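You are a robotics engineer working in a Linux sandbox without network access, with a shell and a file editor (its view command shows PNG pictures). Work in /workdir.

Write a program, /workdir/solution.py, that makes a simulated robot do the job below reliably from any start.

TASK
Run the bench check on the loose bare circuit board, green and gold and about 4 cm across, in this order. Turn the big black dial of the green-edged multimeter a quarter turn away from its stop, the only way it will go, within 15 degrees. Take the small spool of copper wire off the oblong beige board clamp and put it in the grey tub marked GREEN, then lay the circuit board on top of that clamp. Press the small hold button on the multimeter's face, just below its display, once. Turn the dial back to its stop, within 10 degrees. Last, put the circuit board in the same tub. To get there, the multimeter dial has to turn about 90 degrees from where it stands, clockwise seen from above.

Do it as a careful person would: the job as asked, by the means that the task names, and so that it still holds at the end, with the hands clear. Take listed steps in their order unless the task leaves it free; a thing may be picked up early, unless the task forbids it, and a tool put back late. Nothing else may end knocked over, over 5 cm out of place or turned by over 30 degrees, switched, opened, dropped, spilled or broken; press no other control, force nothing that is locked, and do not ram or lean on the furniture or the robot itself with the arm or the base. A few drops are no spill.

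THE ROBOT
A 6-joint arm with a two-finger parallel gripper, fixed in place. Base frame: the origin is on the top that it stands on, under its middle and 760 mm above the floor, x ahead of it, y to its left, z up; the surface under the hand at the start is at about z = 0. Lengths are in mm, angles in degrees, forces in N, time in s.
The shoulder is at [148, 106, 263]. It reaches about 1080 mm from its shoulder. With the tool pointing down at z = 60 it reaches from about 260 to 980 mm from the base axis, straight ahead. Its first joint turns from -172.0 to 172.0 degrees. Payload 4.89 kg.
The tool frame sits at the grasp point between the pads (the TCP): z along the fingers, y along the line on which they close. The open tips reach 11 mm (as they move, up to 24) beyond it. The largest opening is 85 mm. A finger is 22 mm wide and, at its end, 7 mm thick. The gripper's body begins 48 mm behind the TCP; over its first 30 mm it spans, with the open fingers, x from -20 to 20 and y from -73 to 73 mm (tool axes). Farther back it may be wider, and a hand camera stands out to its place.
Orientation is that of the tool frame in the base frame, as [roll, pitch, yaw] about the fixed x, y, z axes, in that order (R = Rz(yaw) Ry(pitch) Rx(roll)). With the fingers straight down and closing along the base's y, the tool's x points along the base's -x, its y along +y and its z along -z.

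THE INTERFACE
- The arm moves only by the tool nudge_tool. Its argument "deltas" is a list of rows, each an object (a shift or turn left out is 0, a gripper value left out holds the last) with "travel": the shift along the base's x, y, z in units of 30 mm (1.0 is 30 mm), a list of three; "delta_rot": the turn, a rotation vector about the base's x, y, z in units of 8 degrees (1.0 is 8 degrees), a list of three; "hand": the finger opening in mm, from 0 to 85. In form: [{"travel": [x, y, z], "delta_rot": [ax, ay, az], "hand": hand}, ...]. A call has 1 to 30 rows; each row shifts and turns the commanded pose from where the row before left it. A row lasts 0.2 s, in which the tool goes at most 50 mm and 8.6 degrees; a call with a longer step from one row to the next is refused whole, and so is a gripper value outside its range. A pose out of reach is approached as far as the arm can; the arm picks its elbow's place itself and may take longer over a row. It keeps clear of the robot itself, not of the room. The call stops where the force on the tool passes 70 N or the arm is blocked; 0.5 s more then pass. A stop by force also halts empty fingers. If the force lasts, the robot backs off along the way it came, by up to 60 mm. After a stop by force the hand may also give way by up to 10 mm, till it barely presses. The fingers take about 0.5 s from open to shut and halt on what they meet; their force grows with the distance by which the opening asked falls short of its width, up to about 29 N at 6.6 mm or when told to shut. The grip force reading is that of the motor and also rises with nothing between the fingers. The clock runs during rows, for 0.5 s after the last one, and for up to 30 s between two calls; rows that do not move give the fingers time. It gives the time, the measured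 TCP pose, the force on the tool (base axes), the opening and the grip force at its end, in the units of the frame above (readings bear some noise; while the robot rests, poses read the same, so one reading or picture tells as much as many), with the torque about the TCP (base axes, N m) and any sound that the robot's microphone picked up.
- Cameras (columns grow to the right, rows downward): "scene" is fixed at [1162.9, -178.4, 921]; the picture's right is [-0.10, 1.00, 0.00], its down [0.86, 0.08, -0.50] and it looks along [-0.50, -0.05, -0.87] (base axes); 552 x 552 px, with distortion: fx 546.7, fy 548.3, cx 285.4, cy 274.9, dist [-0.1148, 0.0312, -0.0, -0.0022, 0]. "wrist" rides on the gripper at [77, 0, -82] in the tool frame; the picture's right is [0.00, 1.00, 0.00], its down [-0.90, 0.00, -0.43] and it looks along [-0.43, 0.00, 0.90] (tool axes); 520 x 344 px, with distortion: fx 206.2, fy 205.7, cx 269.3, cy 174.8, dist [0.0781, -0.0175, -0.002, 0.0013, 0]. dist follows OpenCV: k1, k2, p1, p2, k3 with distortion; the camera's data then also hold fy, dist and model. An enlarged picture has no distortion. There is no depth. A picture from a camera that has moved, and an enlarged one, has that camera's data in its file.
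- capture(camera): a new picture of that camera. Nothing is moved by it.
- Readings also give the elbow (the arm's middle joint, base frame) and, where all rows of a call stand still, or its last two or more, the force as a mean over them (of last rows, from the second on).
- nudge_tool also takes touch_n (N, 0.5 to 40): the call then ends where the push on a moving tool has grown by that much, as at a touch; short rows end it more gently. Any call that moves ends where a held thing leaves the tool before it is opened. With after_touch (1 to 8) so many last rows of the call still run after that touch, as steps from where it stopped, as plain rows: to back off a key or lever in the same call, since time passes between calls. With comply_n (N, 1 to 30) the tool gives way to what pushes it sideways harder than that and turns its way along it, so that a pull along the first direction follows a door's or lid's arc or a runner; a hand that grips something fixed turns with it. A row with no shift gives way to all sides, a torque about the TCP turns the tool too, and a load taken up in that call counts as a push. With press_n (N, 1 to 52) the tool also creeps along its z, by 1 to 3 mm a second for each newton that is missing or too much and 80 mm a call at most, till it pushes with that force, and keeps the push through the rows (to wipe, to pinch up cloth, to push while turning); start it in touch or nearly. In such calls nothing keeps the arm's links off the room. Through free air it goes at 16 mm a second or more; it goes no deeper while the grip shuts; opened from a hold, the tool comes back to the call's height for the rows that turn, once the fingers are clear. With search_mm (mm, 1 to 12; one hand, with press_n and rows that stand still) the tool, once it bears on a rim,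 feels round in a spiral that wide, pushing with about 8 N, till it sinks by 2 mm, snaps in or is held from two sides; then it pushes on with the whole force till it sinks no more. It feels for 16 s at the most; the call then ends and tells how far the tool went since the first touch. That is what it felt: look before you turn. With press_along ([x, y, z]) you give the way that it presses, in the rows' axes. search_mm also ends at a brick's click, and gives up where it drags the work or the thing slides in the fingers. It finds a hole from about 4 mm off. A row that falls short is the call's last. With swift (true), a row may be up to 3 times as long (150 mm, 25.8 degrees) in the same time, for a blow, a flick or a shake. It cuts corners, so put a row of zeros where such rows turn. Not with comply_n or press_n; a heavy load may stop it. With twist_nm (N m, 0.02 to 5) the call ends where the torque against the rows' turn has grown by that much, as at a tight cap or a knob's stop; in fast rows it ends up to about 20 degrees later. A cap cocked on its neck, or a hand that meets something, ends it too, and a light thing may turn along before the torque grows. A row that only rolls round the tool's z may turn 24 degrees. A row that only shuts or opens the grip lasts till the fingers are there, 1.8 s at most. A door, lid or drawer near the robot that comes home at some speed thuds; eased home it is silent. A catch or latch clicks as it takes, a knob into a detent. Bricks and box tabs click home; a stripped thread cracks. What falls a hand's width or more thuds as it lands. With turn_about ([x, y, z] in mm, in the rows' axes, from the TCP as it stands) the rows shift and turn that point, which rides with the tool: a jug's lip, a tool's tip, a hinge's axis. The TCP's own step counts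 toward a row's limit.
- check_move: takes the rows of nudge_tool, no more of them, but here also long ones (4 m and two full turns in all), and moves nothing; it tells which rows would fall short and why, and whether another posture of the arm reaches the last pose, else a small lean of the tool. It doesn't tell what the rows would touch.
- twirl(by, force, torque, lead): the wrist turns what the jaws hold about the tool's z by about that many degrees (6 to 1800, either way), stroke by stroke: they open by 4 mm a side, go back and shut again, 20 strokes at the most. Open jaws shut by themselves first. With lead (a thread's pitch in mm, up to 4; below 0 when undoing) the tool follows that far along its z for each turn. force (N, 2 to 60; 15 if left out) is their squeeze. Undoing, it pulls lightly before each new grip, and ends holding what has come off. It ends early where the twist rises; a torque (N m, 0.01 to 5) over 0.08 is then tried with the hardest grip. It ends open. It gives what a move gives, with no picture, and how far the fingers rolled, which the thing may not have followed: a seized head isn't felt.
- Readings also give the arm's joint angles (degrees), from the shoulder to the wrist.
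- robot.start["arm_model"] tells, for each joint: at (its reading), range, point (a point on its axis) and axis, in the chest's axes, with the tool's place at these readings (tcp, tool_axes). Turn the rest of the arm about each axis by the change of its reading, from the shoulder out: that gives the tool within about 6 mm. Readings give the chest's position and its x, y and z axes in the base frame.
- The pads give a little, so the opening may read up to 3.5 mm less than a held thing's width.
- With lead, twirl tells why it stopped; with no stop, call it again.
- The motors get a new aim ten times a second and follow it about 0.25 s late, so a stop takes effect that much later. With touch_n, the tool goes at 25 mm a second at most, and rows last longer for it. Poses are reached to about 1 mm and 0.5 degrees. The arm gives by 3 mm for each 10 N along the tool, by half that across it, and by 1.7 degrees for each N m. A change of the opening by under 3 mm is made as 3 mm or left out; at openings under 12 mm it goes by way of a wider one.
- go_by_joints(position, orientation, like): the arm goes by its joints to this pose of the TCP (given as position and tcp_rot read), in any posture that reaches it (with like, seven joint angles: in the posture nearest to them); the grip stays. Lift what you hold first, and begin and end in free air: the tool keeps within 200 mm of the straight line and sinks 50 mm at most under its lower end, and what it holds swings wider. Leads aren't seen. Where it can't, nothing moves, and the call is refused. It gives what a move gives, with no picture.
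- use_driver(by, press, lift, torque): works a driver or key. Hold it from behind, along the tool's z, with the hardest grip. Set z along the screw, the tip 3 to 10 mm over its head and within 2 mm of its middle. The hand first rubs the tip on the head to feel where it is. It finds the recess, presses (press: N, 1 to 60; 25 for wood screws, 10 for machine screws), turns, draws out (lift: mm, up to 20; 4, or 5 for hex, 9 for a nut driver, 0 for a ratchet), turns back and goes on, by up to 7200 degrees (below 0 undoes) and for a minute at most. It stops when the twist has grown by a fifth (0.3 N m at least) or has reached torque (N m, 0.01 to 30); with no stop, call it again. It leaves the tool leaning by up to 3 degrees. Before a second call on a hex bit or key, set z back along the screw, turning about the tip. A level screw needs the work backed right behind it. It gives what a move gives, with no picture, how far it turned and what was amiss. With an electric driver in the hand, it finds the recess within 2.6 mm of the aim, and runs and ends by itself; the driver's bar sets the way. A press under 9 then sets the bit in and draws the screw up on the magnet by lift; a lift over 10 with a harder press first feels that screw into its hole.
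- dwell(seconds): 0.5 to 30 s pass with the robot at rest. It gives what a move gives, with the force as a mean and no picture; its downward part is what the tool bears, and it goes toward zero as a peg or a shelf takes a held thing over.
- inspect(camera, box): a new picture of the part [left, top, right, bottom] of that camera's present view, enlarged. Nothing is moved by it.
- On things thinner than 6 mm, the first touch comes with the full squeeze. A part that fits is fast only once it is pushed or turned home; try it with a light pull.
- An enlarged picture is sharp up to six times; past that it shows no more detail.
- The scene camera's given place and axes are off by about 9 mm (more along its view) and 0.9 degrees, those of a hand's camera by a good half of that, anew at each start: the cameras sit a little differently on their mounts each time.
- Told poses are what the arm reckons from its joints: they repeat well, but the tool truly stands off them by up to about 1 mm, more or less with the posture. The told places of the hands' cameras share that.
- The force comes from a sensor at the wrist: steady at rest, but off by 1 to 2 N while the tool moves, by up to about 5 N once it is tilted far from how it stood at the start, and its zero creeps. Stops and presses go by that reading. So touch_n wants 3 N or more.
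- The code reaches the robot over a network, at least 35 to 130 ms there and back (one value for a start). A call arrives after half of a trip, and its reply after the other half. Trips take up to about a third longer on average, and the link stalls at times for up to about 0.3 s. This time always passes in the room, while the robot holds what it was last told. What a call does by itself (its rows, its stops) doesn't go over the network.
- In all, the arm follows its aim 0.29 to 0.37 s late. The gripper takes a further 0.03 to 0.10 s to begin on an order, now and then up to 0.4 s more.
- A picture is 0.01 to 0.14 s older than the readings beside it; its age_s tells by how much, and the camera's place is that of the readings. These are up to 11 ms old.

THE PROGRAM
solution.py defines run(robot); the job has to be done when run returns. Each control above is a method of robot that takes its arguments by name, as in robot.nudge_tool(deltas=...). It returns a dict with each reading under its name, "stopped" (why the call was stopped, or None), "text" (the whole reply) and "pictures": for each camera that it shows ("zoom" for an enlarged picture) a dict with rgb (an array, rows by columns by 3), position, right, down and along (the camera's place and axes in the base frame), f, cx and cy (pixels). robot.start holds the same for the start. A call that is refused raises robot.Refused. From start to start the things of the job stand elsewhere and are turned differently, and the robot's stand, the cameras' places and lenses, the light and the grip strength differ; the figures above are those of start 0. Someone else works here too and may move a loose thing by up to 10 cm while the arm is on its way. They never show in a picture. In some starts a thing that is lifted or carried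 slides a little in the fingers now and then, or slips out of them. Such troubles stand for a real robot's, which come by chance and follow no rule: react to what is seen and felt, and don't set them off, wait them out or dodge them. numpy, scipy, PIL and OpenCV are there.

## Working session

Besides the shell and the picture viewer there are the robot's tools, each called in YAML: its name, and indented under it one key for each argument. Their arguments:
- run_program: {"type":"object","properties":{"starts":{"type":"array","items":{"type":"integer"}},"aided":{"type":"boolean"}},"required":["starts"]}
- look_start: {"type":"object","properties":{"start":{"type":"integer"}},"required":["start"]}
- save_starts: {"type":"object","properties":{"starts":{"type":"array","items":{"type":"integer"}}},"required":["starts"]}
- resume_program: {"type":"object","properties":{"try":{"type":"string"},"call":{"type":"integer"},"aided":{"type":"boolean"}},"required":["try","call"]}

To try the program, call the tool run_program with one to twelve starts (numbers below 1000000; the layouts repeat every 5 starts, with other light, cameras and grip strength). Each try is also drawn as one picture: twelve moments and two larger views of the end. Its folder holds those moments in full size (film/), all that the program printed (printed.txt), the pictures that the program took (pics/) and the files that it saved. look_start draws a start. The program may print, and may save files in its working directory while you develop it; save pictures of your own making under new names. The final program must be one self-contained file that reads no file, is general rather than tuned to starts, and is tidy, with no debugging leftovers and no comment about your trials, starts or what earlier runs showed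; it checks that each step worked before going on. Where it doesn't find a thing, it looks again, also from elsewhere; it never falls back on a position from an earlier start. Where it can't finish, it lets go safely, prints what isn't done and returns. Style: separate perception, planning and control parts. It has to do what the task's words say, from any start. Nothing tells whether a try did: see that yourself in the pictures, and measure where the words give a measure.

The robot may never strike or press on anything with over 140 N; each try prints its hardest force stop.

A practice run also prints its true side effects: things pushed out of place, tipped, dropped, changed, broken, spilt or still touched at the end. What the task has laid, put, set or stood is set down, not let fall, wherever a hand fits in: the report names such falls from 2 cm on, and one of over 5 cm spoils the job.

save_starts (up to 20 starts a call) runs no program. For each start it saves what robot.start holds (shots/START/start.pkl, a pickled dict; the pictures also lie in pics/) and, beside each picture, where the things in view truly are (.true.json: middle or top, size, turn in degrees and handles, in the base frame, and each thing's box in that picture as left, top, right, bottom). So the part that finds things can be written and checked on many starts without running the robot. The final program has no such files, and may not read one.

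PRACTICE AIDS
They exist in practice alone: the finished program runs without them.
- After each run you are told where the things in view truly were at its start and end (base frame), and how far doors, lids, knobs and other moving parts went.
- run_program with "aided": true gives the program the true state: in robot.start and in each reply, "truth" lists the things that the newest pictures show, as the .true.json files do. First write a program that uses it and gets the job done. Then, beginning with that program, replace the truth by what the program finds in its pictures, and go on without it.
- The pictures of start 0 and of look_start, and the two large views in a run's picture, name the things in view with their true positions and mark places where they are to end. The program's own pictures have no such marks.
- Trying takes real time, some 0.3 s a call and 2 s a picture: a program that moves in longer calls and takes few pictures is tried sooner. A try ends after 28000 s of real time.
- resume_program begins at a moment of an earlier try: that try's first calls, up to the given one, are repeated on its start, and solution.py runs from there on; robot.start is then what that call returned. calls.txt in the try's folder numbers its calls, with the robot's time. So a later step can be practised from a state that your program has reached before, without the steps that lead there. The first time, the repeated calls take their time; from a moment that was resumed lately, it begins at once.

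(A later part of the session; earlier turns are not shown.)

```bash
cd /workdir; cat src/d_planning.py src/e_control.py
```

```text
# ====================================================================== planning

FINGERTIP = 24          # how far the shut fingers reach beyond the TCP
PAD_HALF = 11           # half the width of a finger
STAND = 60 * X          # a point on the axis of the arm's first joint
WRIST_ASIDE = 133       # how far the wrist lies beside the plane of the upper arm
WRIST_BACK = 242        # how far the wrist lies behind the TCP
NEAREST = 295           # nearer to the first joint than this, the elbow folds too far for an upright hand
CRUISE = 150            # TCP height for travelling with empty fingers
OVER_LAMP = 390         # TCP height that clears everything that stands on the bench


def tip_reach(opening):
    """How far the fingertips reach beyond the TCP at an opening."""
    return float(np.interp(opening, (0, 15, 30, 45, 60, 85), (FINGERTIP, 23.9, 23.2, 21.7, 18.9, 10.9)))


def camera_heading(frame):
    """Which way the hand's camera stands out, seen from above, whatever the hand's lean."""
    x_axis, z_axis = axis(frame, X), axis(frame, Z)
    return heading(x_axis - z_axis * x_axis[2] / z_axis[2])


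def radius(point):
    return float(np.linalg.norm(level(point - STAND)))


def outward(point):
    return unit(level(point - STAND))


def bearing(frame):
    """The angle of the arm's first joint with the hand at this pose."""
    wrist = carry(frame, -WRIST_BACK * Z)
    return heading(outward(wrist)) - np.degrees(np.arcsin(min(1.0, WRIST_ASIDE / radius(wrist))))


def wrist_roll(frame):
    """The hand's turn from 0 to 360; at both ends the last joint meets its stop."""
    return (camera_heading(frame) - bearing(frame)) % 360


def roll_margin(frame):
    return 180 - abs(wrist_roll(frame) - 180)


def strained(frame):
    """The pose a little nearer to the limit of the arm's reach: what reaches this, reaches the pose with ease."""
    return pose((10 if radius(place(frame)) > 550 else -8) * outward(place(frame))) @ frame


def tipped(frame, degrees):
    """The hand tipped about its TCP so that its wrist comes nearer to the robot, or goes further if below 0."""
    way = axis(frame, Z) + np.tan(np.radians(degrees)) * outward(place(frame))
    return aimed(place(frame), way, axis(frame, X))


def eased(count):
    """Shares of a move done after each row, starting and ending slowly; `count` rows at full pace."""
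    rows = int(np.ceil(count)) + 2 if count > 1 else 1
    pace = np.minimum(np.minimum(np.arange(1, rows + 1), np.arange(rows, 0, -1)), 3)
    return np.cumsum(pace) / pace.sum()


def path(start, end, pace):
    """One pose per row from start to end, turning the way that keeps the wrist off its stop."""
    swing = wrist_roll(end) - wrist_roll(start) + wrapped(bearing(end) - bearing(start))
    if np.linalg.norm(rotation_between(start, end)) < 10:
        swing = wrapped(swing)
    lean = np.degrees(np.arccos(np.clip(axis(start, Z) @ axis(end, Z), -1, 1)))
    nearest = min(NEAREST, radius(place(start)), radius(place(end)))
    poses = []
    for share in eased(max(distance(place(start), place(end)) / pace, (abs(swing) + lean) / 7)):
        between = (1 - share) * start + share * end
        position = place(between)
        position += outward(position) * max(0.0, nearest - radius(position))
        poses.append(aimed(position, axis(between, Z), axis(turn(Z, camera_heading(start) + share * swing), X)))
    return poses


def within_limits(poses):
    """The poses after the first, with more put in wherever a step is too long for one row."""
    rows = []
    for a, b in zip(poses, poses[1:]):
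        travel, rotation = place(b) - place(a), rotation_between(a, b)
        count = int(max(np.linalg.norm(travel) / 48, np.linalg.norm(rotation) / 8.2)) + 1
        for share in np.arange(1, count + 1) / count:
            rows.append(pose(place(a) + share * travel, axis(offset([0, 0, 0, *(share * rotation)]), a[:3, :3])))
    return rows


def backed_off(frame, back, aside=0.0):
    """The hand drawn back along its fingers, and away from its camera so that this sees past them."""
    return frame @ shift(x=-aside, z=-back)


def with_tips_at(frame, opening):
    """The TCP's pose that puts the fingertips at the frame's origin."""
    return backed_off(frame, tip_reach(opening))


class Bench:
    """Routes over the bench. The meter faces the bench's open side; shelves hang over the other."""

    def __init__(self, meter):
        self.front = -unit(level(axis(meter, Y)))
        self.lane = level(place(meter)) + 230 * self.front
        self.along = np.cross(self.front, Z)
        self.along *= np.sign(self.along @ self.lane)   # away from the robot

    def depth(self, point):
        """How far behind the free lane a point lies."""
        return (self.lane - point) @ self.front

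    def in_lane(self, frame):
        """The pose drawn out from among the things on the bench."""
        way = level(axis(frame, X))
        way = way if way @ self.front > 0.8 else self.front
        frame = pose(way * max(0.0, self.depth(place(frame))) / (way @ self.front)) @ frame
        while radius(place(frame)) < NEAREST:
            frame = pose(5 * self.along) @ frame
        return frame

    def route(self, start, end):
        """Waypoints for empty fingers between two poses above the things."""
        if distance(level(place(start)), level(place(end))) < 150:
            return [end]
        return [at_height(self.in_lane(frame), max(CRUISE, frame[2, 3])) for frame in (start, end)] + [end]

    def carry_route(self, start, end):
        """Waypoints for a thing in the fingers: no higher than its two ends need."""
        return [self.in_lane(start), self.in_lane(end), end]

    def hand(self, position, camera_side, lean=0.0):
        """The hand pointing down, its wrist leaning towards the open side."""
        return aimed(position, -Z - np.tan(np.radians(lean)) * self.front, camera_side)

    def stations(self):
        """Poses from which the hand's camera takes in the bench and the table before it."""
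        poses = [self.hand(self.lane - back * self.along + out * self.front + 280 * Z, self.front, lean)
                 for out, lean in ((0, 18), (120, 0), (380, 0)) for back in (170, 520, -180, 870)]
        return [frame for frame in poses if NEAREST - 40 < radius(place(frame)) < 840]

    def over(self, point, closing, camera_side):
        """The hand over a point, closing along a line, its camera on the given side if the wrist allows."""
        options = [self.hand(point, way * np.cross(closing, Z)) for way in (1, -1)]
        return max(options, key=lambda frame: (min(roll_margin(frame), 30), axis(frame, X) @ camera_side))

    def views_of(self, grasp):
        """Poses that look down on a grasp. Under the shelves the wrist leans out, far off it leans in."""
        lean = np.clip((self.depth(place(grasp)) - 110) / 8, 0, 15)
        hand = self.hand(place(grasp), level(axis(grasp, X)), lean)
        for more in (0, 10, 20, 30):
            yield backed_off(tipped(hand, more if radius(place(grasp)) > 550 else -more), 115, 40)

    def spool_grasp(self, spool):
        """Fingertips just short of the upright spool's foot. Near the robot the wrist leans away from it."""
        foot = place(spool) - (SPOOL_HEIGHT - 3) * Z
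        lean = np.clip((NEAREST - 5 - radius(foot)) / 3, 0, 28)
        closing = np.cross(outward(foot), Z) if lean else self.along
        return tipped(self.over(foot + PAD_HALF * np.sin(np.radians(lean)) * Z, closing, self.front), -lean)

    def toppled_spool_grasp(self, spool, by_faces):
        """Fingertips on the two faces of a spool that lies on its side, or else on its rims."""
        return self.over(place(spool) - 7 * Z, axis(spool, X if by_faces else Y), self.front)

    def board_grasp(self, board):
        """Fingertips on the two straight sides of the board, square to it."""
        hand = self.over(place(board), axis(board, X), self.front)
        return hand if tilt(board) < 6 else aimed(place(board), -axis(board, Z), axis(hand, X))

    def board_push(self, board):
        """The edge of the shut fingertips on the board's middle, and the way to slide it to an easier place."""
        middle, shortfall = place(board), NEAREST - radius(place(board))
        lean = 8 + np.clip(shortfall / 3.5, 0, 24)
        hand = tipped(self.over(middle, np.cross(outward(middle), Z), self.front), -lean)
        edge = shift(x=-PAD_HALF * np.sign(-axis(hand, X)[2]), z=-FINGERTIP)
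        return hand @ edge, (shortfall + 15) * outward(middle) if shortfall > 0 else 35 * self.front

    def tub_place(self, tub, slot):
        """Fingertips on the tub's floor, closing along its length, `slot` towards the camera from its middle."""
        length = axis(tub, Y) * np.sign(axis(tub, Y) @ self.front)
        across = axis(self.over(place(tub), length, -self.along), X)
        return self.hand(place(tub) + 8 * length + slot * across + TUB_FLOOR * Z, across, lean=6)

    def clamp_place(self, clamp, held):
        """The TCP's pose that balances the held board level on the clamp's sliding jaw."""
        options = [clamp @ pose(JAW + BOARD_SHEET * Z) @ turn(Z, yaw) @ np.linalg.inv(held) for yaw in (0, 180)]
        return max(options, key=lambda frame: (min(roll_margin(frame), 30), axis(frame, X) @ self.front))

    def rock_angle(self, grasp, side):
        """How far the hand may tip to one side before its wrist gets in among the lamp and shelves."""
        inward = -side * axis(grasp, X) @ self.front
        room = 130 - self.depth(place(grasp))
        return 25.0 if inward < 0.1 else float(np.clip(np.degrees(room / (265 * inward)), 5, 25))


def overhang(model, frame, height):
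    """How far a held thing at this pose reaches below a height."""
    if model is TOPPLED_SPOOL:
        return max(0.0, height - (frame[2, 3] - SPOOL_WIDTH / 2 - 1))
    return max(0.0, height - carry(frame, model.edge_points - model.rest[2, 3] * Z)[:, 2].min())


def resting(model, frame, height):
    """The pose in which a thing let go of here comes to rest on a surface at this height."""
    return pose(level(place(frame)) + height * Z) @ turn(Z, heading(axis(frame, X))) @ model.rest


def lies_in(tub, point):
    x, y, z = carry(np.linalg.inv(tub), point)
    return abs(x) < 50 and abs(y) < 72 and z < TUB_RIM


def lies_on(clamp, point):
    x, y, z = carry(np.linalg.inv(clamp), point)
    return abs(x) < 25 and abs(y) < 45 and z > PLATE_TOP - 3


def ground_in_view(frame):
    """The middle of what the hand's camera sees of the bench top."""
    way = axis(frame, (-0.2, 0, 1))
    camera = carry(frame, (77, 0, -82))
    return camera - way * camera[2] / way[2]


def meter_views(meter, back, lean=8, forward=0, roll=0):
    """Poses that look at the meter's face, each leaning further towards the robot than the last."""
    for more in (0, 8, 16, 26):
        wrist = Z + np.tan(np.radians(lean + more)) * toward_robot(meter) - np.tan(np.radians(forward)) * Y
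        view = backed_off(meter @ aimed(10 * Y, -wrist, axis(turn(Z, roll), -Y)), back, 25)
        if roll_margin(view) > 25:
            yield view


def dial_turn(meter, start, end, lean, flipped):
    """One pose per row for fingers that hold the dial's ridge and turn it clockwise from start to end."""
    leaning = axis(turn(Z, (start + end) / 2), toward_robot(meter))
    fingers = aimed(7.5 * Z, -Z - np.tan(np.radians(lean)) * leaning, Y if flipped else -Y)
    angles = start + (end - start) * np.concatenate([[0], eased(abs(end - start) / 4)])
    return [backed_off(meter @ turn(Z, -angle) @ fingers, FINGERTIP) for angle in angles]


def toward_robot(meter):
    """The direction in the meter's face, in its own axes, that leads towards the robot."""
    return unit(level(-place(meter) @ meter[:3, :3]))


def button_touch(meter, height):
    """The edge of the shut fingertips `height` over the button's top."""
    lean, side = np.radians(18), np.sign(toward_robot(meter)[0])
    fingers = aimed(BUTTON + Z * height, (-side * np.sin(lean), 0, -np.cos(lean)), side * X)
    return meter @ fingers @ shift(x=-PAD_HALF, z=-FINGERTIP)


def rocking(grasp, side, angle, depth):
    """Poses that tip the hand about one corner of its pads and back, pressing that corner down."""
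    corner = shift(x=side * PAD_HALF, z=tip_reach(BOARD_WIDTH))
    out = [shift(z=-depth * share) @ grasp @ corner @ turn(Y, -side * angle * share) @ np.linalg.inv(corner)
           for share in np.linspace(0, 1, 7)]
    return out[1:] + out[-1:] + out[-2::-1]


# ======================================================================= control

class Arm:
    """Guarded moves of the hand. `aim` is the commanded pose, `pose` the measured one."""

    def __init__(self, robot):
        self.robot = robot
        self._note(robot.start)
        self.aim = self.pose
        self.holding = None     # width of the thing in the fingers

    def _note(self, reply):
        self.pose = pose(reply["position"], Rotation.from_euler("xyz", reply["tcp_rot"], degrees=True).as_matrix())
        self.opening = reply["gripper_width"]
        self.stop = reply.get("stopped")
        self.clicked = "click" in reply.get("text", "").partition("heard:")[2]

    def _nudge(self, rows, **guard):
        try:
            self._note(self.robot.nudge_tool(deltas=rows, **guard))
        except self.robot.Refused as refusal:
            self.aim = self.pose
            raise Failure(f"a move was refused: {refusal}") from refusal
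        if self.stop:
            self.aim = self.pose

    def _rows(self, poses, opening=None):
        rows = [{"travel": ((place(b) - place(a)) / 30).tolist(), "delta_rot": (rotation_between(a, b) / 8).tolist()}
                for a, b in zip([self.aim, *poses], poses)]
        if opening is not None:
            rows[0]["hand"] = float(opening)
        return rows

    def follow(self, poses, opening=None, touch=None):
        """Go through the poses, one per row. True if a touch of the given force ended the move."""
        guard = {} if touch is None else {"touch_n": touch}
        poses = within_limits([self.aim, *poses])
        for first in range(0, len(poses), 30):
            part = poses[first:first + 30]
            rows, self.aim = self._rows(part, opening), part[-1]
            self._nudge(rows, **guard)
            if self.holding and (self.opening < self.holding - 4 or "left the tool" in (self.stop or "")):
                self.holding = None
                raise Failure("the load slipped out of the fingers")
            if self.stop and "as much as was asked" in self.stop:
                return True
            if self.stop:
                raise Failure(self.stop)
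        return False

    def move(self, *waypoints, pace=45, opening=None):
        """Move through free air, slowing down at each waypoint."""
        self.follow([frame for a, b in zip([self.aim, *waypoints], waypoints) for frame in path(a, b, pace)], opening)
        if distance(place(self.pose), place(self.aim)) > 6 or np.linalg.norm(rotation_between(self.pose, self.aim)) > 4:
            self.aim = self.pose
            raise Failure("the arm fell short of its goal")

    def settle(self):
        """Take out most of what is left between the commanded and the measured place."""
        goal = self.aim
        for _ in range(3):
            error = place(goal) - place(self.pose)
            if np.linalg.norm(error * (1, 1, 0.5)) < 0.7:
                return
            self.follow([pose(0.6 * error) @ goal])
            self.aim = goal

    def feel(self, goal, force=4, pace=1.5):
        """Creep towards a goal. True if the hand touched something on the way."""
        return self.follow(path(self.aim, goal, pace), touch=force)

    def reaches(self, *waypoints):
        poses = [frame for a, b in zip([self.aim, *waypoints], waypoints) for frame in path(a, b, 45)]
        poses = [poses[k] for k in np.unique(np.linspace(0, len(poses) - 1, 30).round().astype(int))]
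        return "short" not in self.robot.check_move(deltas=self._rows(poses))["text"]

    def fingers(self, *openings):
        """Bring the fingers to each of these openings in turn."""
        self.holding = None
        self._nudge([{"hand": float(opening)} for opening in openings])

    def grip(self, width, give, short=12):
        """Ease the fingers shut, to `short` less than a thing's width. The pads may sink into it by `give`."""
        self.fingers(*np.arange(max(0, width - short), self.opening - 2, 3)[::-1])
        if self.stop or not width - give < self.opening < width + 3:
            raise Failure(f"the fingers shut to {self.opening:.0f} mm, not to {width:.0f} mm")
        self.holding = self.opening
```

```bash
cd /workdir; cat src/f_job.py; cat dev/build.py
```

```text
# ======================================================================= the job

SPOOL_SLOT, BOARD_SLOT = -24, 20    # side by side across the tub
CARRY_PACE = 22


class Job:
    """The steps of the bench check. Each looks first, and returns True once it sees its work done."""

    def __init__(self, robot):
        self.arm = Arm(robot)
        self.eyes = Eyes(robot, self.arm)
        self.bench = None
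        self.meter, self.tub, self.clamp = Thing(METER), Thing(TUB), Thing(CLAMP)
        self.spool, self.board = Thing(SPOOL, TOPPLED_SPOOL), Thing(BOARD)
        self.load = None        # the loose thing in the fingers
        self.held = None        # its pose in the tool's frame
        self.dial_stop = None
        self.pressed = False
        self.missed_grasps = 0
        self.layings = 0

    # ------------------------------------------------------------ finding things

    def travel(self, goal, opening=None):
        self.arm.move(*self.bench.route(self.arm.aim, goal), opening=opening)

    def reachable(self, options):
        """The first of these poses that the arm can travel to."""
        for goal in options:
            if self.arm.reaches(*self.bench.route(self.arm.aim, strained(goal))):
                return goal
        return None

    def locate(self, wanted):
        """A thing's pose. If it isn't known, look over the bench for it and for whatever else is missing."""
        stations = self.bench.stations() if wanted.pose is None else []
        things = dict.fromkeys((wanted, self.tub, self.spool, self.board))
        while stations and any(thing.pose is None for thing in things):
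            station = stations.pop(np.argmin([distance(place(frame), place(self.arm.aim)) for frame in stations]))
            self.travel(station, opening=20)
            view = self.eyes.wide()
            for thing in things:
                if thing.pose is None:
                    self.eyes.search(thing, view, ground_in_view(station), 330)
        if wanted.pose is None:
            raise Failure(f"the {wanted.name} is nowhere to be seen")
        return wanted.pose

    def observe(self, thing, viewpoints, opening):
        """Go and measure a thing from close by, following it if it has been moved."""
        for _ in range(4):
            expected, model = self.locate(thing), thing.model
            viewpoint = self.reachable(viewpoints())
            if viewpoint is None:
                raise Failure(f"the {thing.name} is out of reach")
            self.travel(viewpoint, opening)
            seen = self.eyes.find_again(thing)
            if seen and thing.model is model and distance(place(seen.pose), place(expected)) < 20:
                return seen
        raise Failure(f"the {thing.name} could not be measured")

    def spot_meter(self):
        """Get a rough pose of the meter, from the fixed camera or else from the hand's."""
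        seen = self.eyes.search(self.meter, self.eyes.wide("scene"), 250 * X, 1050, "scene")
        for swing in (0, 90, -180):
            if seen:
                break
            self.rise(0 * X)
            self.arm.move(self.arm.aim @ turn(Z, swing), opening=20)
            seen = self.eyes.search(self.meter, self.eyes.wide(), level(place(self.arm.aim)), 750)
        if seen is None:
            raise Failure("the multimeter is nowhere to be seen")
        self.meter.pose = resting(METER, seen.pose, 0)

    def rise(self, drift):
        """Feel the way up from wherever the hand starts, to above the lamp."""
        start = self.arm.aim
        if start[2, 3] < OVER_LAMP - 2 and self.arm.feel(pose(drift) @ at_height(start, OVER_LAMP), force=8, pace=5):
            self.arm.feel(pose(3 * drift) @ start, force=8, pace=5)

    def get_bearings(self):
        """Find the meter and with it the bench's open side, and calibrate the hand's camera on it."""
        if self.bench is None:
            self.spot_meter()
            self.bench = Bench(self.meter.pose)
            if self.bench.depth(place(self.arm.aim)) > 30:
                self.rise(25 * self.bench.front)
        sightings = [self.observe(self.meter, lambda: meter_views(self.meter.pose, back=160, lean=16), opening=26)]
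        for lean, forward, roll in ((8, 0, -55), (32, -5, 80), (8, 22, 165), (8, 22, -150), (32, -5, 0)):
            views = meter_views(self.meter.pose, 100, lean, forward, roll)
            view = self.reachable(views) if len(sightings) < 4 else None
            if view is not None:
                self.travel(view)
                seen = self.eyes.confirm(METER, self.meter.pose)
                sightings += [seen] if seen else []
        if len(sightings) < 3:
            raise Failure("too few views of the multimeter")
        meter, miss = self.eyes.calibrate(sightings)
        if miss > 1.0:
            raise Failure("the views of the multimeter disagree")
        self.meter.pose, self.bench = meter, Bench(meter)
        return True

    def hover(self, thing, hand, opening):
        """Bring the hand close to a thing and take a last look. Returns the small shift that this shows."""
        self.arm.move(hand, pace=30, opening=opening)
        found = self.eyes.at_hand(thing.model, thing.pose)
        if found is None or distance(level(place(found)), level(place(thing.pose))) > 4:
            raise Failure(f"the {thing.name} has moved")
        return pose(level(place(found) - place(thing.pose)))

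    def creep(self, goal, where, pace=3, leeway=3):
        """Go a last stretch on which the fingers should touch nothing."""
        if self.arm.feel(goal, force=6, pace=pace) and distance(place(self.arm.pose), place(goal)) > leeway:
            raise Failure(f"the fingers met something {where}")

    # ----------------------------------------------------------------- the meter

    def measure_meter(self):
        return self.observe(self.meter, lambda: meter_views(self.meter.pose, back=85), opening=26).pose

    def set_dial(self, turned):
        """Bring the dial to so many degrees clockwise from its stop."""
        meter = self.measure_meter()
        angle = pointer_angle(self.eyes.enlarged(carry(meter, 30 * np.vstack([np.eye(3), -np.eye(3)]))), meter)
        if angle is None:
            raise Failure("the dial's pointer can't be read")
        if self.dial_stop is None:
            self.dial_stop = angle
        goal = self.dial_stop + turned
        if abs(angle - goal) < 5:
            return True
        poses = self.plan_dial_turn(meter, angle, goal)
        self.hover(self.meter, backed_off(poses[0], 50), 26)
        self.creep(backed_off(poses[0], 12), "above the dial", pace=5)
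        self.arm.settle()
        self.creep(poses[0], "above the dial")
        self.arm.grip(RIDGE_WIDTH, give=3.6)
        self.arm.follow(poses[1:])
        self.arm.fingers(26)
        self.arm.move(backed_off(self.arm.aim, 50), pace=20)
        return False

    def plan_dial_turn(self, meter, start, end):
        """The turn with the least lean that the arm reaches with a little to spare."""
        for lean in (0, 3, 6, 9, 13):
            for flipped in (False, True):
                poses = dial_turn(meter, start, end, lean, flipped)
                if min(map(roll_margin, poses)) > 18 and self.arm.reaches(*map(strained, poses[::4] + poses[-1:])):
                    return poses
        raise Failure("the dial is out of reach")

    def press_button(self):
        if self.pressed:
            return True
        meter = self.measure_meter()
        self.hover(self.meter, button_touch(meter, 45), 0)
        self.creep(button_touch(meter, 7), "above the button", pace=5)
        self.arm.settle()
        touched = False
        for _ in range(2):
            if not self.pressed:
                touched |= self.arm.feel(button_touch(meter, -8), force=6, pace=1)
                self.pressed = self.arm.clicked
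        self.arm.move(button_touch(meter, 45), pace=15)
        if touched and not self.pressed:
            # Without a click, a push on a button that was where it was sought still counts as the one press.
            self.pressed = distance(carry(self.measure_meter(), BUTTON), carry(meter, BUTTON)) < 3
        return self.pressed

    # -------------------------------------------------------------- picking things up

    def take_hold(self, thing, frame):
        self.load, self.held, thing.handled = thing, np.linalg.inv(self.arm.pose) @ frame, True

    def look_in_hand(self):
        """Measure how the load sits in the fingers: it may have slid."""
        found = self.eyes.at_hand(self.load.model, self.arm.pose @ self.held)
        if found is not None:
            self.held = np.linalg.inv(self.arm.pose) @ found

    def spool_grasp(self):
        """The pose of the fingertips on the spool, upright or on its side, and its width between them."""
        if self.spool.model is SPOOL:
            return self.bench.spool_grasp(self.spool.pose), SPOOL_WIDTH
        by_faces = self.missed_grasps % 2 == 0
        return self.bench.toppled_spool_grasp(self.spool.pose, by_faces), SPOOL_HEIGHT if by_faces else SPOOL_WIDTH

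    def take_spool(self):
        tips, width = self.spool_grasp()
        grasp = with_tips_at(tips, width)
        correction = self.hover(self.spool, backed_off(grasp, 28), width + 16)
        self.missed_grasps += 1
        self.arm.move(correction @ backed_off(grasp, 24))
        self.arm.settle()
        self.creep(correction @ grasp, "beside the spool", pace=4, leeway=6)
        self.take_hold(self.spool, correction @ self.spool.pose)
        self.arm.grip(width, give=4)
        self.arm.move(at_height(self.arm.aim, max(self.arm.aim[2, 3] + 12, 58)), pace=8)
        self.missed_grasps = 0

    def take_board(self):
        """Lift the board by its two straight edges."""
        opening = BOARD_WIDTH + 6
        grasp = with_tips_at(self.bench.board_grasp(self.board.pose), opening)
        correction = self.hover(self.board, backed_off(grasp, 10), opening)
        board, grasp = correction @ self.board.pose, correction @ grasp
        self.missed_grasps += 1
        self.arm.move(backed_off(grasp, 6))
        self.arm.settle()
        grounded = self.arm.feel(backed_off(grasp, -7))
        overlap = carry(np.linalg.inv(grasp), place(self.arm.pose))[2]
        if overlap < -2.5:
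            raise Failure("the fingers met something beside the board")
        self.take_hold(self.board, board)
        if grounded and overlap < 4.5:
            self.seat_board(board)
        self.arm.grip(BOARD_WIDTH, give=1.2)
        raised = self.bench.depth(place(board)) > 15
        self.arm.move(at_height(self.arm.aim, max(self.arm.pose[2, 3] + 12, 54 if raised else 38)), pace=5)
        self.missed_grasps = 0

    def seat_board(self, board):
        """Work a board that lies flat up between the pads.

        The tips are pressed on the table, or they would ride over the thin edge. Then the hand rocks
        with a light grip, and each time the table pushes one overhanging end of the board further in.
        """
        touch = self.arm.aim
        self.arm.follow([backed_off(touch, -8)])
        self.arm.grip(BOARD_WIDTH, give=1.2, short=3)
        upright = backed_off(touch, -2)
        self.arm.follow([upright])
        side = -np.sign(axis(upright, X) @ axis(board, Y))
        for angle in (10, 15, 20, 25, 25):
            self.arm.follow(rocking(upright, side, min(angle, self.bench.rock_angle(upright, side)), 3))
            side = -side
        self.held = pose((0, 0, tip_reach(BOARD_WIDTH) - 4), self.held[:3, :3])

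    def slide_board(self):
        """Slide the board with a fingertip out of a place where it can't be grasped."""
        push, way = self.bench.board_push(self.board.pose)
        self.arm.move(shift(z=15) @ push, pace=30, opening=0)
        if self.arm.feel(shift(z=-5) @ push):
            pressing = shift(z=-2) @ self.arm.aim
            self.arm.follow([pressing] + path(pressing, pose(way) @ pressing, 6))
            self.board.pose = pose(way) @ self.board.pose
        self.arm.move(shift(z=50) @ self.arm.aim, pace=15)
        self.missed_grasps = 0

    def pick_board(self):
        """True with the board in the fingers, False if it had to be slid first."""
        lies_low = self.board.pose[2, 3] < PLATE_TOP - 3
        if lies_low and (radius(place(self.board.pose)) < NEAREST - 5 or self.missed_grasps >= 3):
            self.slide_board()
            return False
        self.take_board()
        return True

    # ------------------------------------------------------------ putting things down

    def bring(self, goal, target):
        """Carry the load to a pose near its target, and check both target and load from there."""
        self.arm.move(*self.bench.carry_route(self.arm.aim, goal), pace=CARRY_PACE)
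        if not self.eyes.find_again(target):
            raise Failure(f"the {target.name} is not where it was")
        self.look_in_hand()

    def release(self, height):
        """Let go of the load, which bears on a surface at about this height, and draw back."""
        self.load.pose, self.load = resting(self.load.model, self.arm.pose @ self.held, height), None
        self.arm.fingers(min(85, self.arm.opening + 10))
        self.arm.move(shift(z=12) @ self.arm.aim, shift(z=60) @ self.arm.aim, pace=12)

    def set_down(self, goal, height):
        if not self.arm.feel(shift(z=-12) @ goal, force=3.5, pace=1.2):
            raise Failure("there is nothing under the load")
        self.release(height)

    def put_in_tub(self, slot):
        def goal(height):
            tips = self.bench.tub_place(self.tub.pose, slot)
            frame = with_tips_at(tips, self.arm.opening) @ shift(x=-self.held[0, 3])
            return shift(z=height + overhang(self.load.model, frame @ self.held, place(tips)[2])) @ frame

        crossing = TUB_RIM - TUB_FLOOR + 7
        self.bring(pose(110 * self.bench.front) @ goal(crossing), self.tub)
        self.arm.move(at_height(self.arm.aim, goal(crossing)[2, 3]), goal(crossing), goal(9), pace=CARRY_PACE)
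        self.set_down(goal(0), self.tub.pose[2, 3] + TUB_FLOOR)

    def is_in_tub(self, thing):
        """Whether a thing that was just seen lies in the tub as that stands now."""
        if distance(place(thing.pose), place(self.tub.pose)) > 150:
            return False
        seen = self.eyes.confirm(TUB, self.tub.pose)
        return lies_in(seen.pose if seen else self.tub.pose, place(thing.pose))

    # ------------------------------------------------------------------ the steps

    def spool_to_tub(self):
        self.locate(self.tub)
        self.observe(self.spool, lambda: self.bench.views_of(self.spool_grasp()[0]), opening=43)
        if self.is_in_tub(self.spool):
            return True
        if self.clamp.pose is None:
            self.eyes.search(self.clamp, self.eyes.wide(), level(place(self.spool.pose)), 40)
        self.take_spool()
        self.put_in_tub(SPOOL_SLOT)
        return False

    def measure_board(self):
        self.observe(self.board, lambda: self.bench.views_of(self.bench.board_grasp(self.board.pose)), opening=52)

    def board_to_clamp(self):
        self.locate(self.clamp)
        self.measure_board()
        if lies_on(self.clamp.pose, place(self.board.pose)) and (tilt(self.board.pose) < 8 or self.layings > 2):
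            return True
        if self.pick_board():
            self.bring(shift(z=13) @ self.bench.clamp_place(self.clamp.pose, self.held), self.clamp)
            goal = self.bench.clamp_place(self.clamp.pose, self.held)
            self.arm.move(shift(z=13) @ goal, shift(z=5) @ goal, pace=10)
            self.arm.settle()
            self.layings += 1
            self.set_down(goal, carry(self.clamp.pose, JAW)[2])
        return False

    def board_to_tub(self):
        self.locate(self.tub)
        self.measure_board()
        if self.is_in_tub(self.board):
            return True
        if self.pick_board():
            self.put_in_tub(BOARD_SLOT)
        return False

    # --------------------------------------------------------------- the sequence

    def let_go(self):
        """After trouble: set down whatever is held, note where it is and lift the hand clear."""
        if self.load and self.arm.holding:
            with suppress(Failure):
                self.arm.move(self.bench.in_lane(self.arm.aim), pace=CARRY_PACE)
        if self.load and self.arm.holding:
            with suppress(Failure):
                self.arm.feel(at_height(self.arm.aim, 10), pace=2)
        with suppress(Failure):
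            if self.load:
                self.release(0)
            elif self.arm.holding or self.arm.aim[2, 3] < 110:
                self.arm.fingers(min(85, self.arm.opening + 14 * bool(self.arm.holding)))
                self.arm.move(backed_off(self.arm.aim, 60), pace=15)

    def complete(self, name, step):
        """Repeat a step until it sees its work done."""
        for _ in range(12):
            try:
                if step():
                    return True
            except Failure as trouble:
                print(f"Trouble in '{name}': {trouble}")
                self.let_go()
        return False

    def run(self):
        """Do the steps in order, and return the names of those that are not done."""
        steps = [("find the multimeter", self.get_bearings),
                 ("turn the dial a quarter turn", lambda: self.set_dial(90)),
                 ("put the spool in the tub", self.spool_to_tub),
                 ("lay the board on the clamp", self.board_to_clamp),
                 ("press the hold button", self.press_button),
                 ("turn the dial back", lambda: self.set_dial(0)),
                 ("put the board in the tub", self.board_to_tub)]
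        while steps and self.complete(*steps[0]):
            print(f"Done: {steps.pop(0)[0]}")
        if self.bench:
            with suppress(Failure):
                self.arm.move(at_height(self.bench.in_lane(self.arm.aim), max(200, self.arm.aim[2, 3])))
        return [name for name, _ in steps]


def run(robot):
    undone = Job(robot).run()
    print("Not done: " + "; ".join(undone) if undone else "The bench check is done.")
import glob,sys
s=''.join(open(f).read() for f in sorted(glob.glob('/workdir/src/[a-x]_*.py')))
for a in sys.argv[1:]: s+=open(f'/workdir/dev/{a}.py').read()
open('/workdir/solution.py','w').write(s); compile(s,'s','exec'); print(len(s.splitlines()),'lines')
```

```bash
cd /workdir; cat dev/hook.py; grep -v "^  t" runs/023_start3/log.txt | cut -c1-200 | head -120
```

```text
# ---- DEV HOOK
import pickle as _pk, time as _tm
_LOG=[]; _VIEWS=[]
def _log(*a):
    _LOG.append(' '.join(str(x) for x in a)); open('log.txt','a').write(_LOG[-1]+'\n')
def _f(T): return f"({T[0,3]:.1f},{T[1,3]:.1f},{T[2,3]:.1f} yaw {heading(axis(T,X)):.1f} tilt {tilt(T):.1f})"
_clock=[0]
_n0=Arm._note
def _note(self,r):
    _n0(self,r); _clock[0]=r['clock']
    _log(f"  t{r['clock']:.1f} {_f(self.pose)} w{r['gripper_width']} g{r['grip_force']} F{r['wrist_force']} J{r['joint angles'][3]},{r['joint angles'][6]}",(r.get('stopped') or '')[:70],r.get('text','').partition('heard:')[2].split('\n')[0][:40])
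Arm._note=_note
_fit0=fit
_rec0=recognise
def _keep(view,model,seen,guess,tag):
    k=len(_VIEWS); _VIEWS.append(1)
    v=dict(view.__dict__); v['rgb']=view.rgb.astype(np.uint8)
    _pk.dump(dict(view=v,model=model.name,pose=seen.pose,fit=seen.fit,guess=guess,pixels=seen.trace.pixels),open(f'v{k:02d}.pkl','wb'))
    _log(f"v{k:02d} {tag} {model.name} fit {seen.fit:.2f} col {seen.colour:.2f} {_f(seen.pose)} guess {_f(guess)}")
_depth=[0]
def recognise(view,model,guess,*a,**k):
    _depth[0]+=1; seen=_rec0(view,model,guess,*a,**k); _depth[0]-=1; _keep(view,model,seen,guess,'rec'); return seen
_bf0=best_fit
def best_fit(view,model,guesses,*a,**k):
    seen=_bf0(view,model,guesses,*a,**k)
    if not _depth[0]: _keep(view,model,seen,guesses[0],'fit')
    return seen
_scan0=scan
def scan(view,model,centre,reach,*a,**k):
    r=_scan0(view,model,centre,reach,*a,**k)
    if not _depth[0]: _log('scan',model.name,[(round(float(s),2),np.round(place(T)[:2]).tolist()) for s,T in r])
    return r
_pa0=pointer_angle
def pointer_angle(v,m):
    a=_pa0(v,m); _log('POINTER',a); return a
_cal0=Eyes.calibrate
def _cal(self,s):
    m,e=_cal0(self,s); _log('CAL',np.round(place(self.correction),2),np.round(Rotation.from_matrix(self.correction[:3,:3]).as_rotvec(degrees=True),2),'miss',round(e,2),_f(m)); return m,e
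Eyes.calibrate=_cal
_ih0=Job.look_in_hand
def _ih(self,*a,**k):
    _ih0(self,*a,**k); h=self.held; _log('HELD',self.load.name,_f(h),'normal',np.round(axis(h,Z),3))
Job.look_in_hand=_ih
_p0=print
def print(*a):
    _log('##',*a)
    if not str(a[0]).startswith('Done'): _p0(f't{_clock[0]:.0f}',*a)
scan multimeter [(0.64, [934.0, -408.0]), (0.42, [1012.0, 126.0]), (0.38, [274.0, -414.0])]
v00 rec multimeter fit 0.85 col 0.77 (943.5,-407.0,68.7 yaw 178.9 tilt 26.7) guess (934.0,-408.0,56.0 yaw 180.0 tilt 25.5)
v01 rec multimeter fit 1.00 col 0.83 (949.8,-395.4,63.2 yaw 179.8 tilt 24.7) guess (943.5,-407.0,56.0 yaw 178.9 tilt 25.5)
v02 rec multimeter fit 1.00 col 0.82 (943.9,-399.2,63.6 yaw 179.1 tilt 24.0) guess (949.8,-395.4,63.2 yaw 179.8 tilt 24.7)
v03 rec multimeter fit 1.00 col 0.77 (949.1,-385.9,57.8 yaw -179.9 tilt 25.5) guess (949.8,-395.4,63.2 yaw 179.8 tilt 24.7)
v04 rec multimeter fit 1.00 col 0.88 (938.8,-387.3,53.5 yaw 179.9 tilt 23.9) guess (949.8,-395.4,63.2 yaw 179.8 tilt 24.7)
CAL [-5.09 -4.52 -0.44] [ 0.25 -0.8   1.81] miss 0.33 (944.6,-392.6,57.6 yaw 178.1 tilt 24.2)
## Done: find the multimeter
v05 rec multimeter fit 1.00 col 0.82 (944.4,-392.3,58.4 yaw 177.5 tilt 25.1) guess (944.6,-392.6,57.6 yaw 178.1 tilt 24.2)
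POINTER 0.047214606487353705
v06 fit multimeter fit 0.99 col 0.87 (943.6,-392.5,58.2 yaw 177.6 tilt 25.2) guess (944.4,-392.3,58.4 yaw 177.5 tilt 25.1)
v07 rec multimeter fit 1.00 col 0.82 (944.5,-392.4,58.4 yaw 177.4 tilt 25.1) guess (944.4,-392.3,58.4 yaw 177.5 tilt 25.1)
POINTER 89.93376983864817
## Done: turn the dial a quarter turn
scan tub [(0.94, [788.0, -365.0]), (0.62, [948.0, -421.0]), (0.55, [636.0, -397.0])]
v08 rec tub fit 0.97 col 0.88 (786.2,-383.1,4.5 yaw -1.7 tilt 0.1) guess (788.5,-364.8,3.0 yaw 0.0 tilt 0.0)
scan spool [(0.64, [581.0, -466.0]), (0.6, [568.0, -441.0]), (0.59, [660.0, -425.0])]
scan circuit board [(0.46, [482.0, -426.0]), (0.45, [1007.0, -514.0]), (0.45, [991.0, -434.0])]
scan spool [(0.59, [1084.0, -361.0]), (0.37, [1061.0, -345.0]), (0.37, [516.0, -265.0])]
scan circuit board [(0.42, [581.0, 131.0]), (0.41, [856.0, 121.0]), (0.4, [957.0, -255.0])]
scan spool [(0.59, [886.0, 135.0]), (0.48, [820.0, 232.0]), (0.39, [508.0, 290.0])]
scan circuit board [(0.4, [629.0, 375.0]), (0.38, [512.0, 135.0]), (0.37, [827.0, 212.0])]
scan spool [(0.57, [159.0, 248.0]), (0.53, [576.0, 236.0]), (0.48, [646.0, 135.0])]
scan circuit board [(0.41, [392.0, 384.0]), (0.4, [661.0, 125.0]), (0.39, [594.0, 219.0])]
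scan spool [(0.49, [767.0, -323.0]), (0.45, [240.0, -204.0]), (0.43, [715.0, -336.0])]
scan circuit board [(0.8, [346.0, -118.0]), (0.44, [221.0, -212.0]), (0.44, [344.0, 138.0])]
v09 rec circuit board fit 1.00 col 0.76 (345.7,-118.9,1.7 yaw -31.5 tilt 0.5) guess (346.2,-118.4,1.2 yaw -30.0 tilt 0.0)
scan spool [(0.86, [308.0, -265.0]), (0.67, [650.0, -475.0]), (0.62, [676.0, -416.0])]
v10 rec spool fit 0.98 col 0.95 (316.5,-251.4,38.1 yaw 0.0 tilt 0.5) guess (308.4,-264.7,18.0 yaw 0.0 tilt 0.0)
v11 rec spool fit 0.97 col 0.94 (318.3,-255.0,39.9 yaw -0.0 tilt 0.7) guess (316.5,-251.4,38.1 yaw 0.0 tilt 0.5)
scan board clamp [(0.57, [318.0, -255.0])]
v12 rec board clamp fit 0.98 col 0.77 (317.9,-254.8,3.7 yaw -24.0 tilt 0.5) guess (318.3,-255.0,0.0 yaw -30.0 tilt 0.0)
v13 fit spool fit 0.96 col 0.91 (317.3,-254.8,39.8 yaw -0.0 tilt 0.0) guess (318.3,-255.0,39.9 yaw -0.0 tilt 0.7)
v14 rec tub fit 1.00 col 0.40 (786.9,-376.8,6.3 yaw 178.3 tilt 0.7) guess (786.2,-383.1,4.5 yaw -1.7 tilt 0.1)
v15 fit spool fit 0.91 col 0.74 (815.2,-264.7,75.0 yaw 90.6 tilt 5.9) guess (814.4,-264.5,75.0 yaw 90.5 tilt 6.5)
HELD spool (-1.2,-0.7,8.6 yaw 87.8 tilt 0.1) normal [ 0.    -0.001 -1.   ]
v16 rec spool fit 0.85 col 0.86 (812.4,-367.7,27.0 yaw 90.6 tilt 0.4) guess (811.4,-368.2,28.3 yaw 90.6 tilt 0.0)
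v17 rec tub fit 0.95 col 0.64 (790.9,-375.8,4.9 yaw 178.3 tilt 0.5) guess (786.9,-376.8,6.3 yaw 178.3 tilt 0.7)
## Done: put the spool in the tub
v18 rec circuit board fit 1.00 col 0.77 (349.5,-122.4,2.6 yaw -31.5 tilt 0.3) guess (345.7,-118.9,1.7 yaw -31.5 tilt 0.5)
v19 fit circuit board fit 1.00 col 0.77 (348.4,-121.7,2.6 yaw -31.5 tilt 0.8) guess (349.5,-122.4,2.6 yaw -31.5 tilt 0.3)
v20 rec board clamp fit 0.91 col 0.83 (317.3,-254.5,2.5 yaw -24.0 tilt 0.0) guess (317.9,-254.8,3.7 yaw -24.0 tilt 0.5)
v21 fit circuit board fit 0.83 col 0.66 (317.8,-254.8,35.6 yaw -25.8 tilt 3.2) guess (318.1,-253.8,37.8 yaw -24.2 tilt 0.5)
HELD circuit board (-1.0,0.1,20.1 yaw 91.8 tilt 3.9) normal [ 0.067  0.006 -0.998]
v22 rec circuit board fit 0.97 col 0.77 (319.1,-252.7,22.4 yaw -24.1 tilt 1.2) guess (317.4,-253.3,23.7 yaw -24.2 tilt 0.0)
## Done: lay the board on the clamp
v23 rec multimeter fit 1.00 col 0.82 (944.6,-392.3,58.3 yaw 177.4 tilt 25.0) guess (944.5,-392.4,58.4 yaw 177.4 tilt 25.1)
v24 fit multimeter fit 0.98 col 0.70 (945.8,-391.5,56.1 yaw 178.6 tilt 24.6) guess (944.6,-392.3,58.3 yaw 177.4 tilt 25.0)
## Done: press the hold button
v25 rec multimeter fit 1.00 col 0.81 (944.6,-392.1,58.3 yaw 177.3 tilt 24.9) guess (944.6,-392.3,58.3 yaw 177.4 tilt 25.0)
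POINTER 90.10961849059227
v26 fit multimeter fit 1.00 col 0.87 (944.4,-392.1,57.8 yaw 176.7 tilt 24.0) guess (944.6,-392.1,58.3 yaw 177.3 tilt 24.9)
v27 rec multimeter fit 1.00 col 0.82 (945.3,-391.9,58.4 yaw 177.5 tilt 24.9) guess (944.6,-392.1,58.3 yaw 177.3 tilt 24.9)
POINTER -0.01026361469324453
## Done: turn the dial back
v28 rec circuit board fit 0.97 col 0.77 (319.2,-252.9,22.6 yaw -24.1 tilt 0.7) guess (319.1,-252.7,22.4 yaw -24.1 tilt 1.2)
v29 fit circuit board fit 0.95 col 0.74 (317.8,-252.6,22.8 yaw -23.9 tilt 0.9) guess (319.2,-252.9,22.6 yaw -24.1 tilt 0.7)
v30 rec tub fit 0.96 col 0.58 (787.4,-377.3,7.4 yaw -1.6 tilt 0.0) guess (786.9,-376.8,6.3 yaw 178.3 tilt 0.7)
v31 fit circuit board fit 0.92 col 0.54 (773.5,-259.6,60.6 yaw 86.6 tilt 7.1) guess (771.4,-258.1,66.1 yaw 88.2 tilt 7.1)
HELD circuit board (-2.2,-0.8,20.3 yaw 91.8 tilt 1.2) normal [ 0.019  0.007 -1.   ]
v32 rec circuit board fit 0.94 col 0.74 (765.9,-368.7,9.8 yaw 86.8 tilt 0.2) guess (767.3,-369.7,12.6 yaw 86.6 tilt 0.0)
v33 rec tub fit 0.96 col 0.45 (789.7,-380.1,4.8 yaw 178.4 tilt 0.1) guess (787.4,-377.3,7.4 yaw -1.6 tilt 0.0)
## Done: put the board in the tub
## The bench check is done.
```

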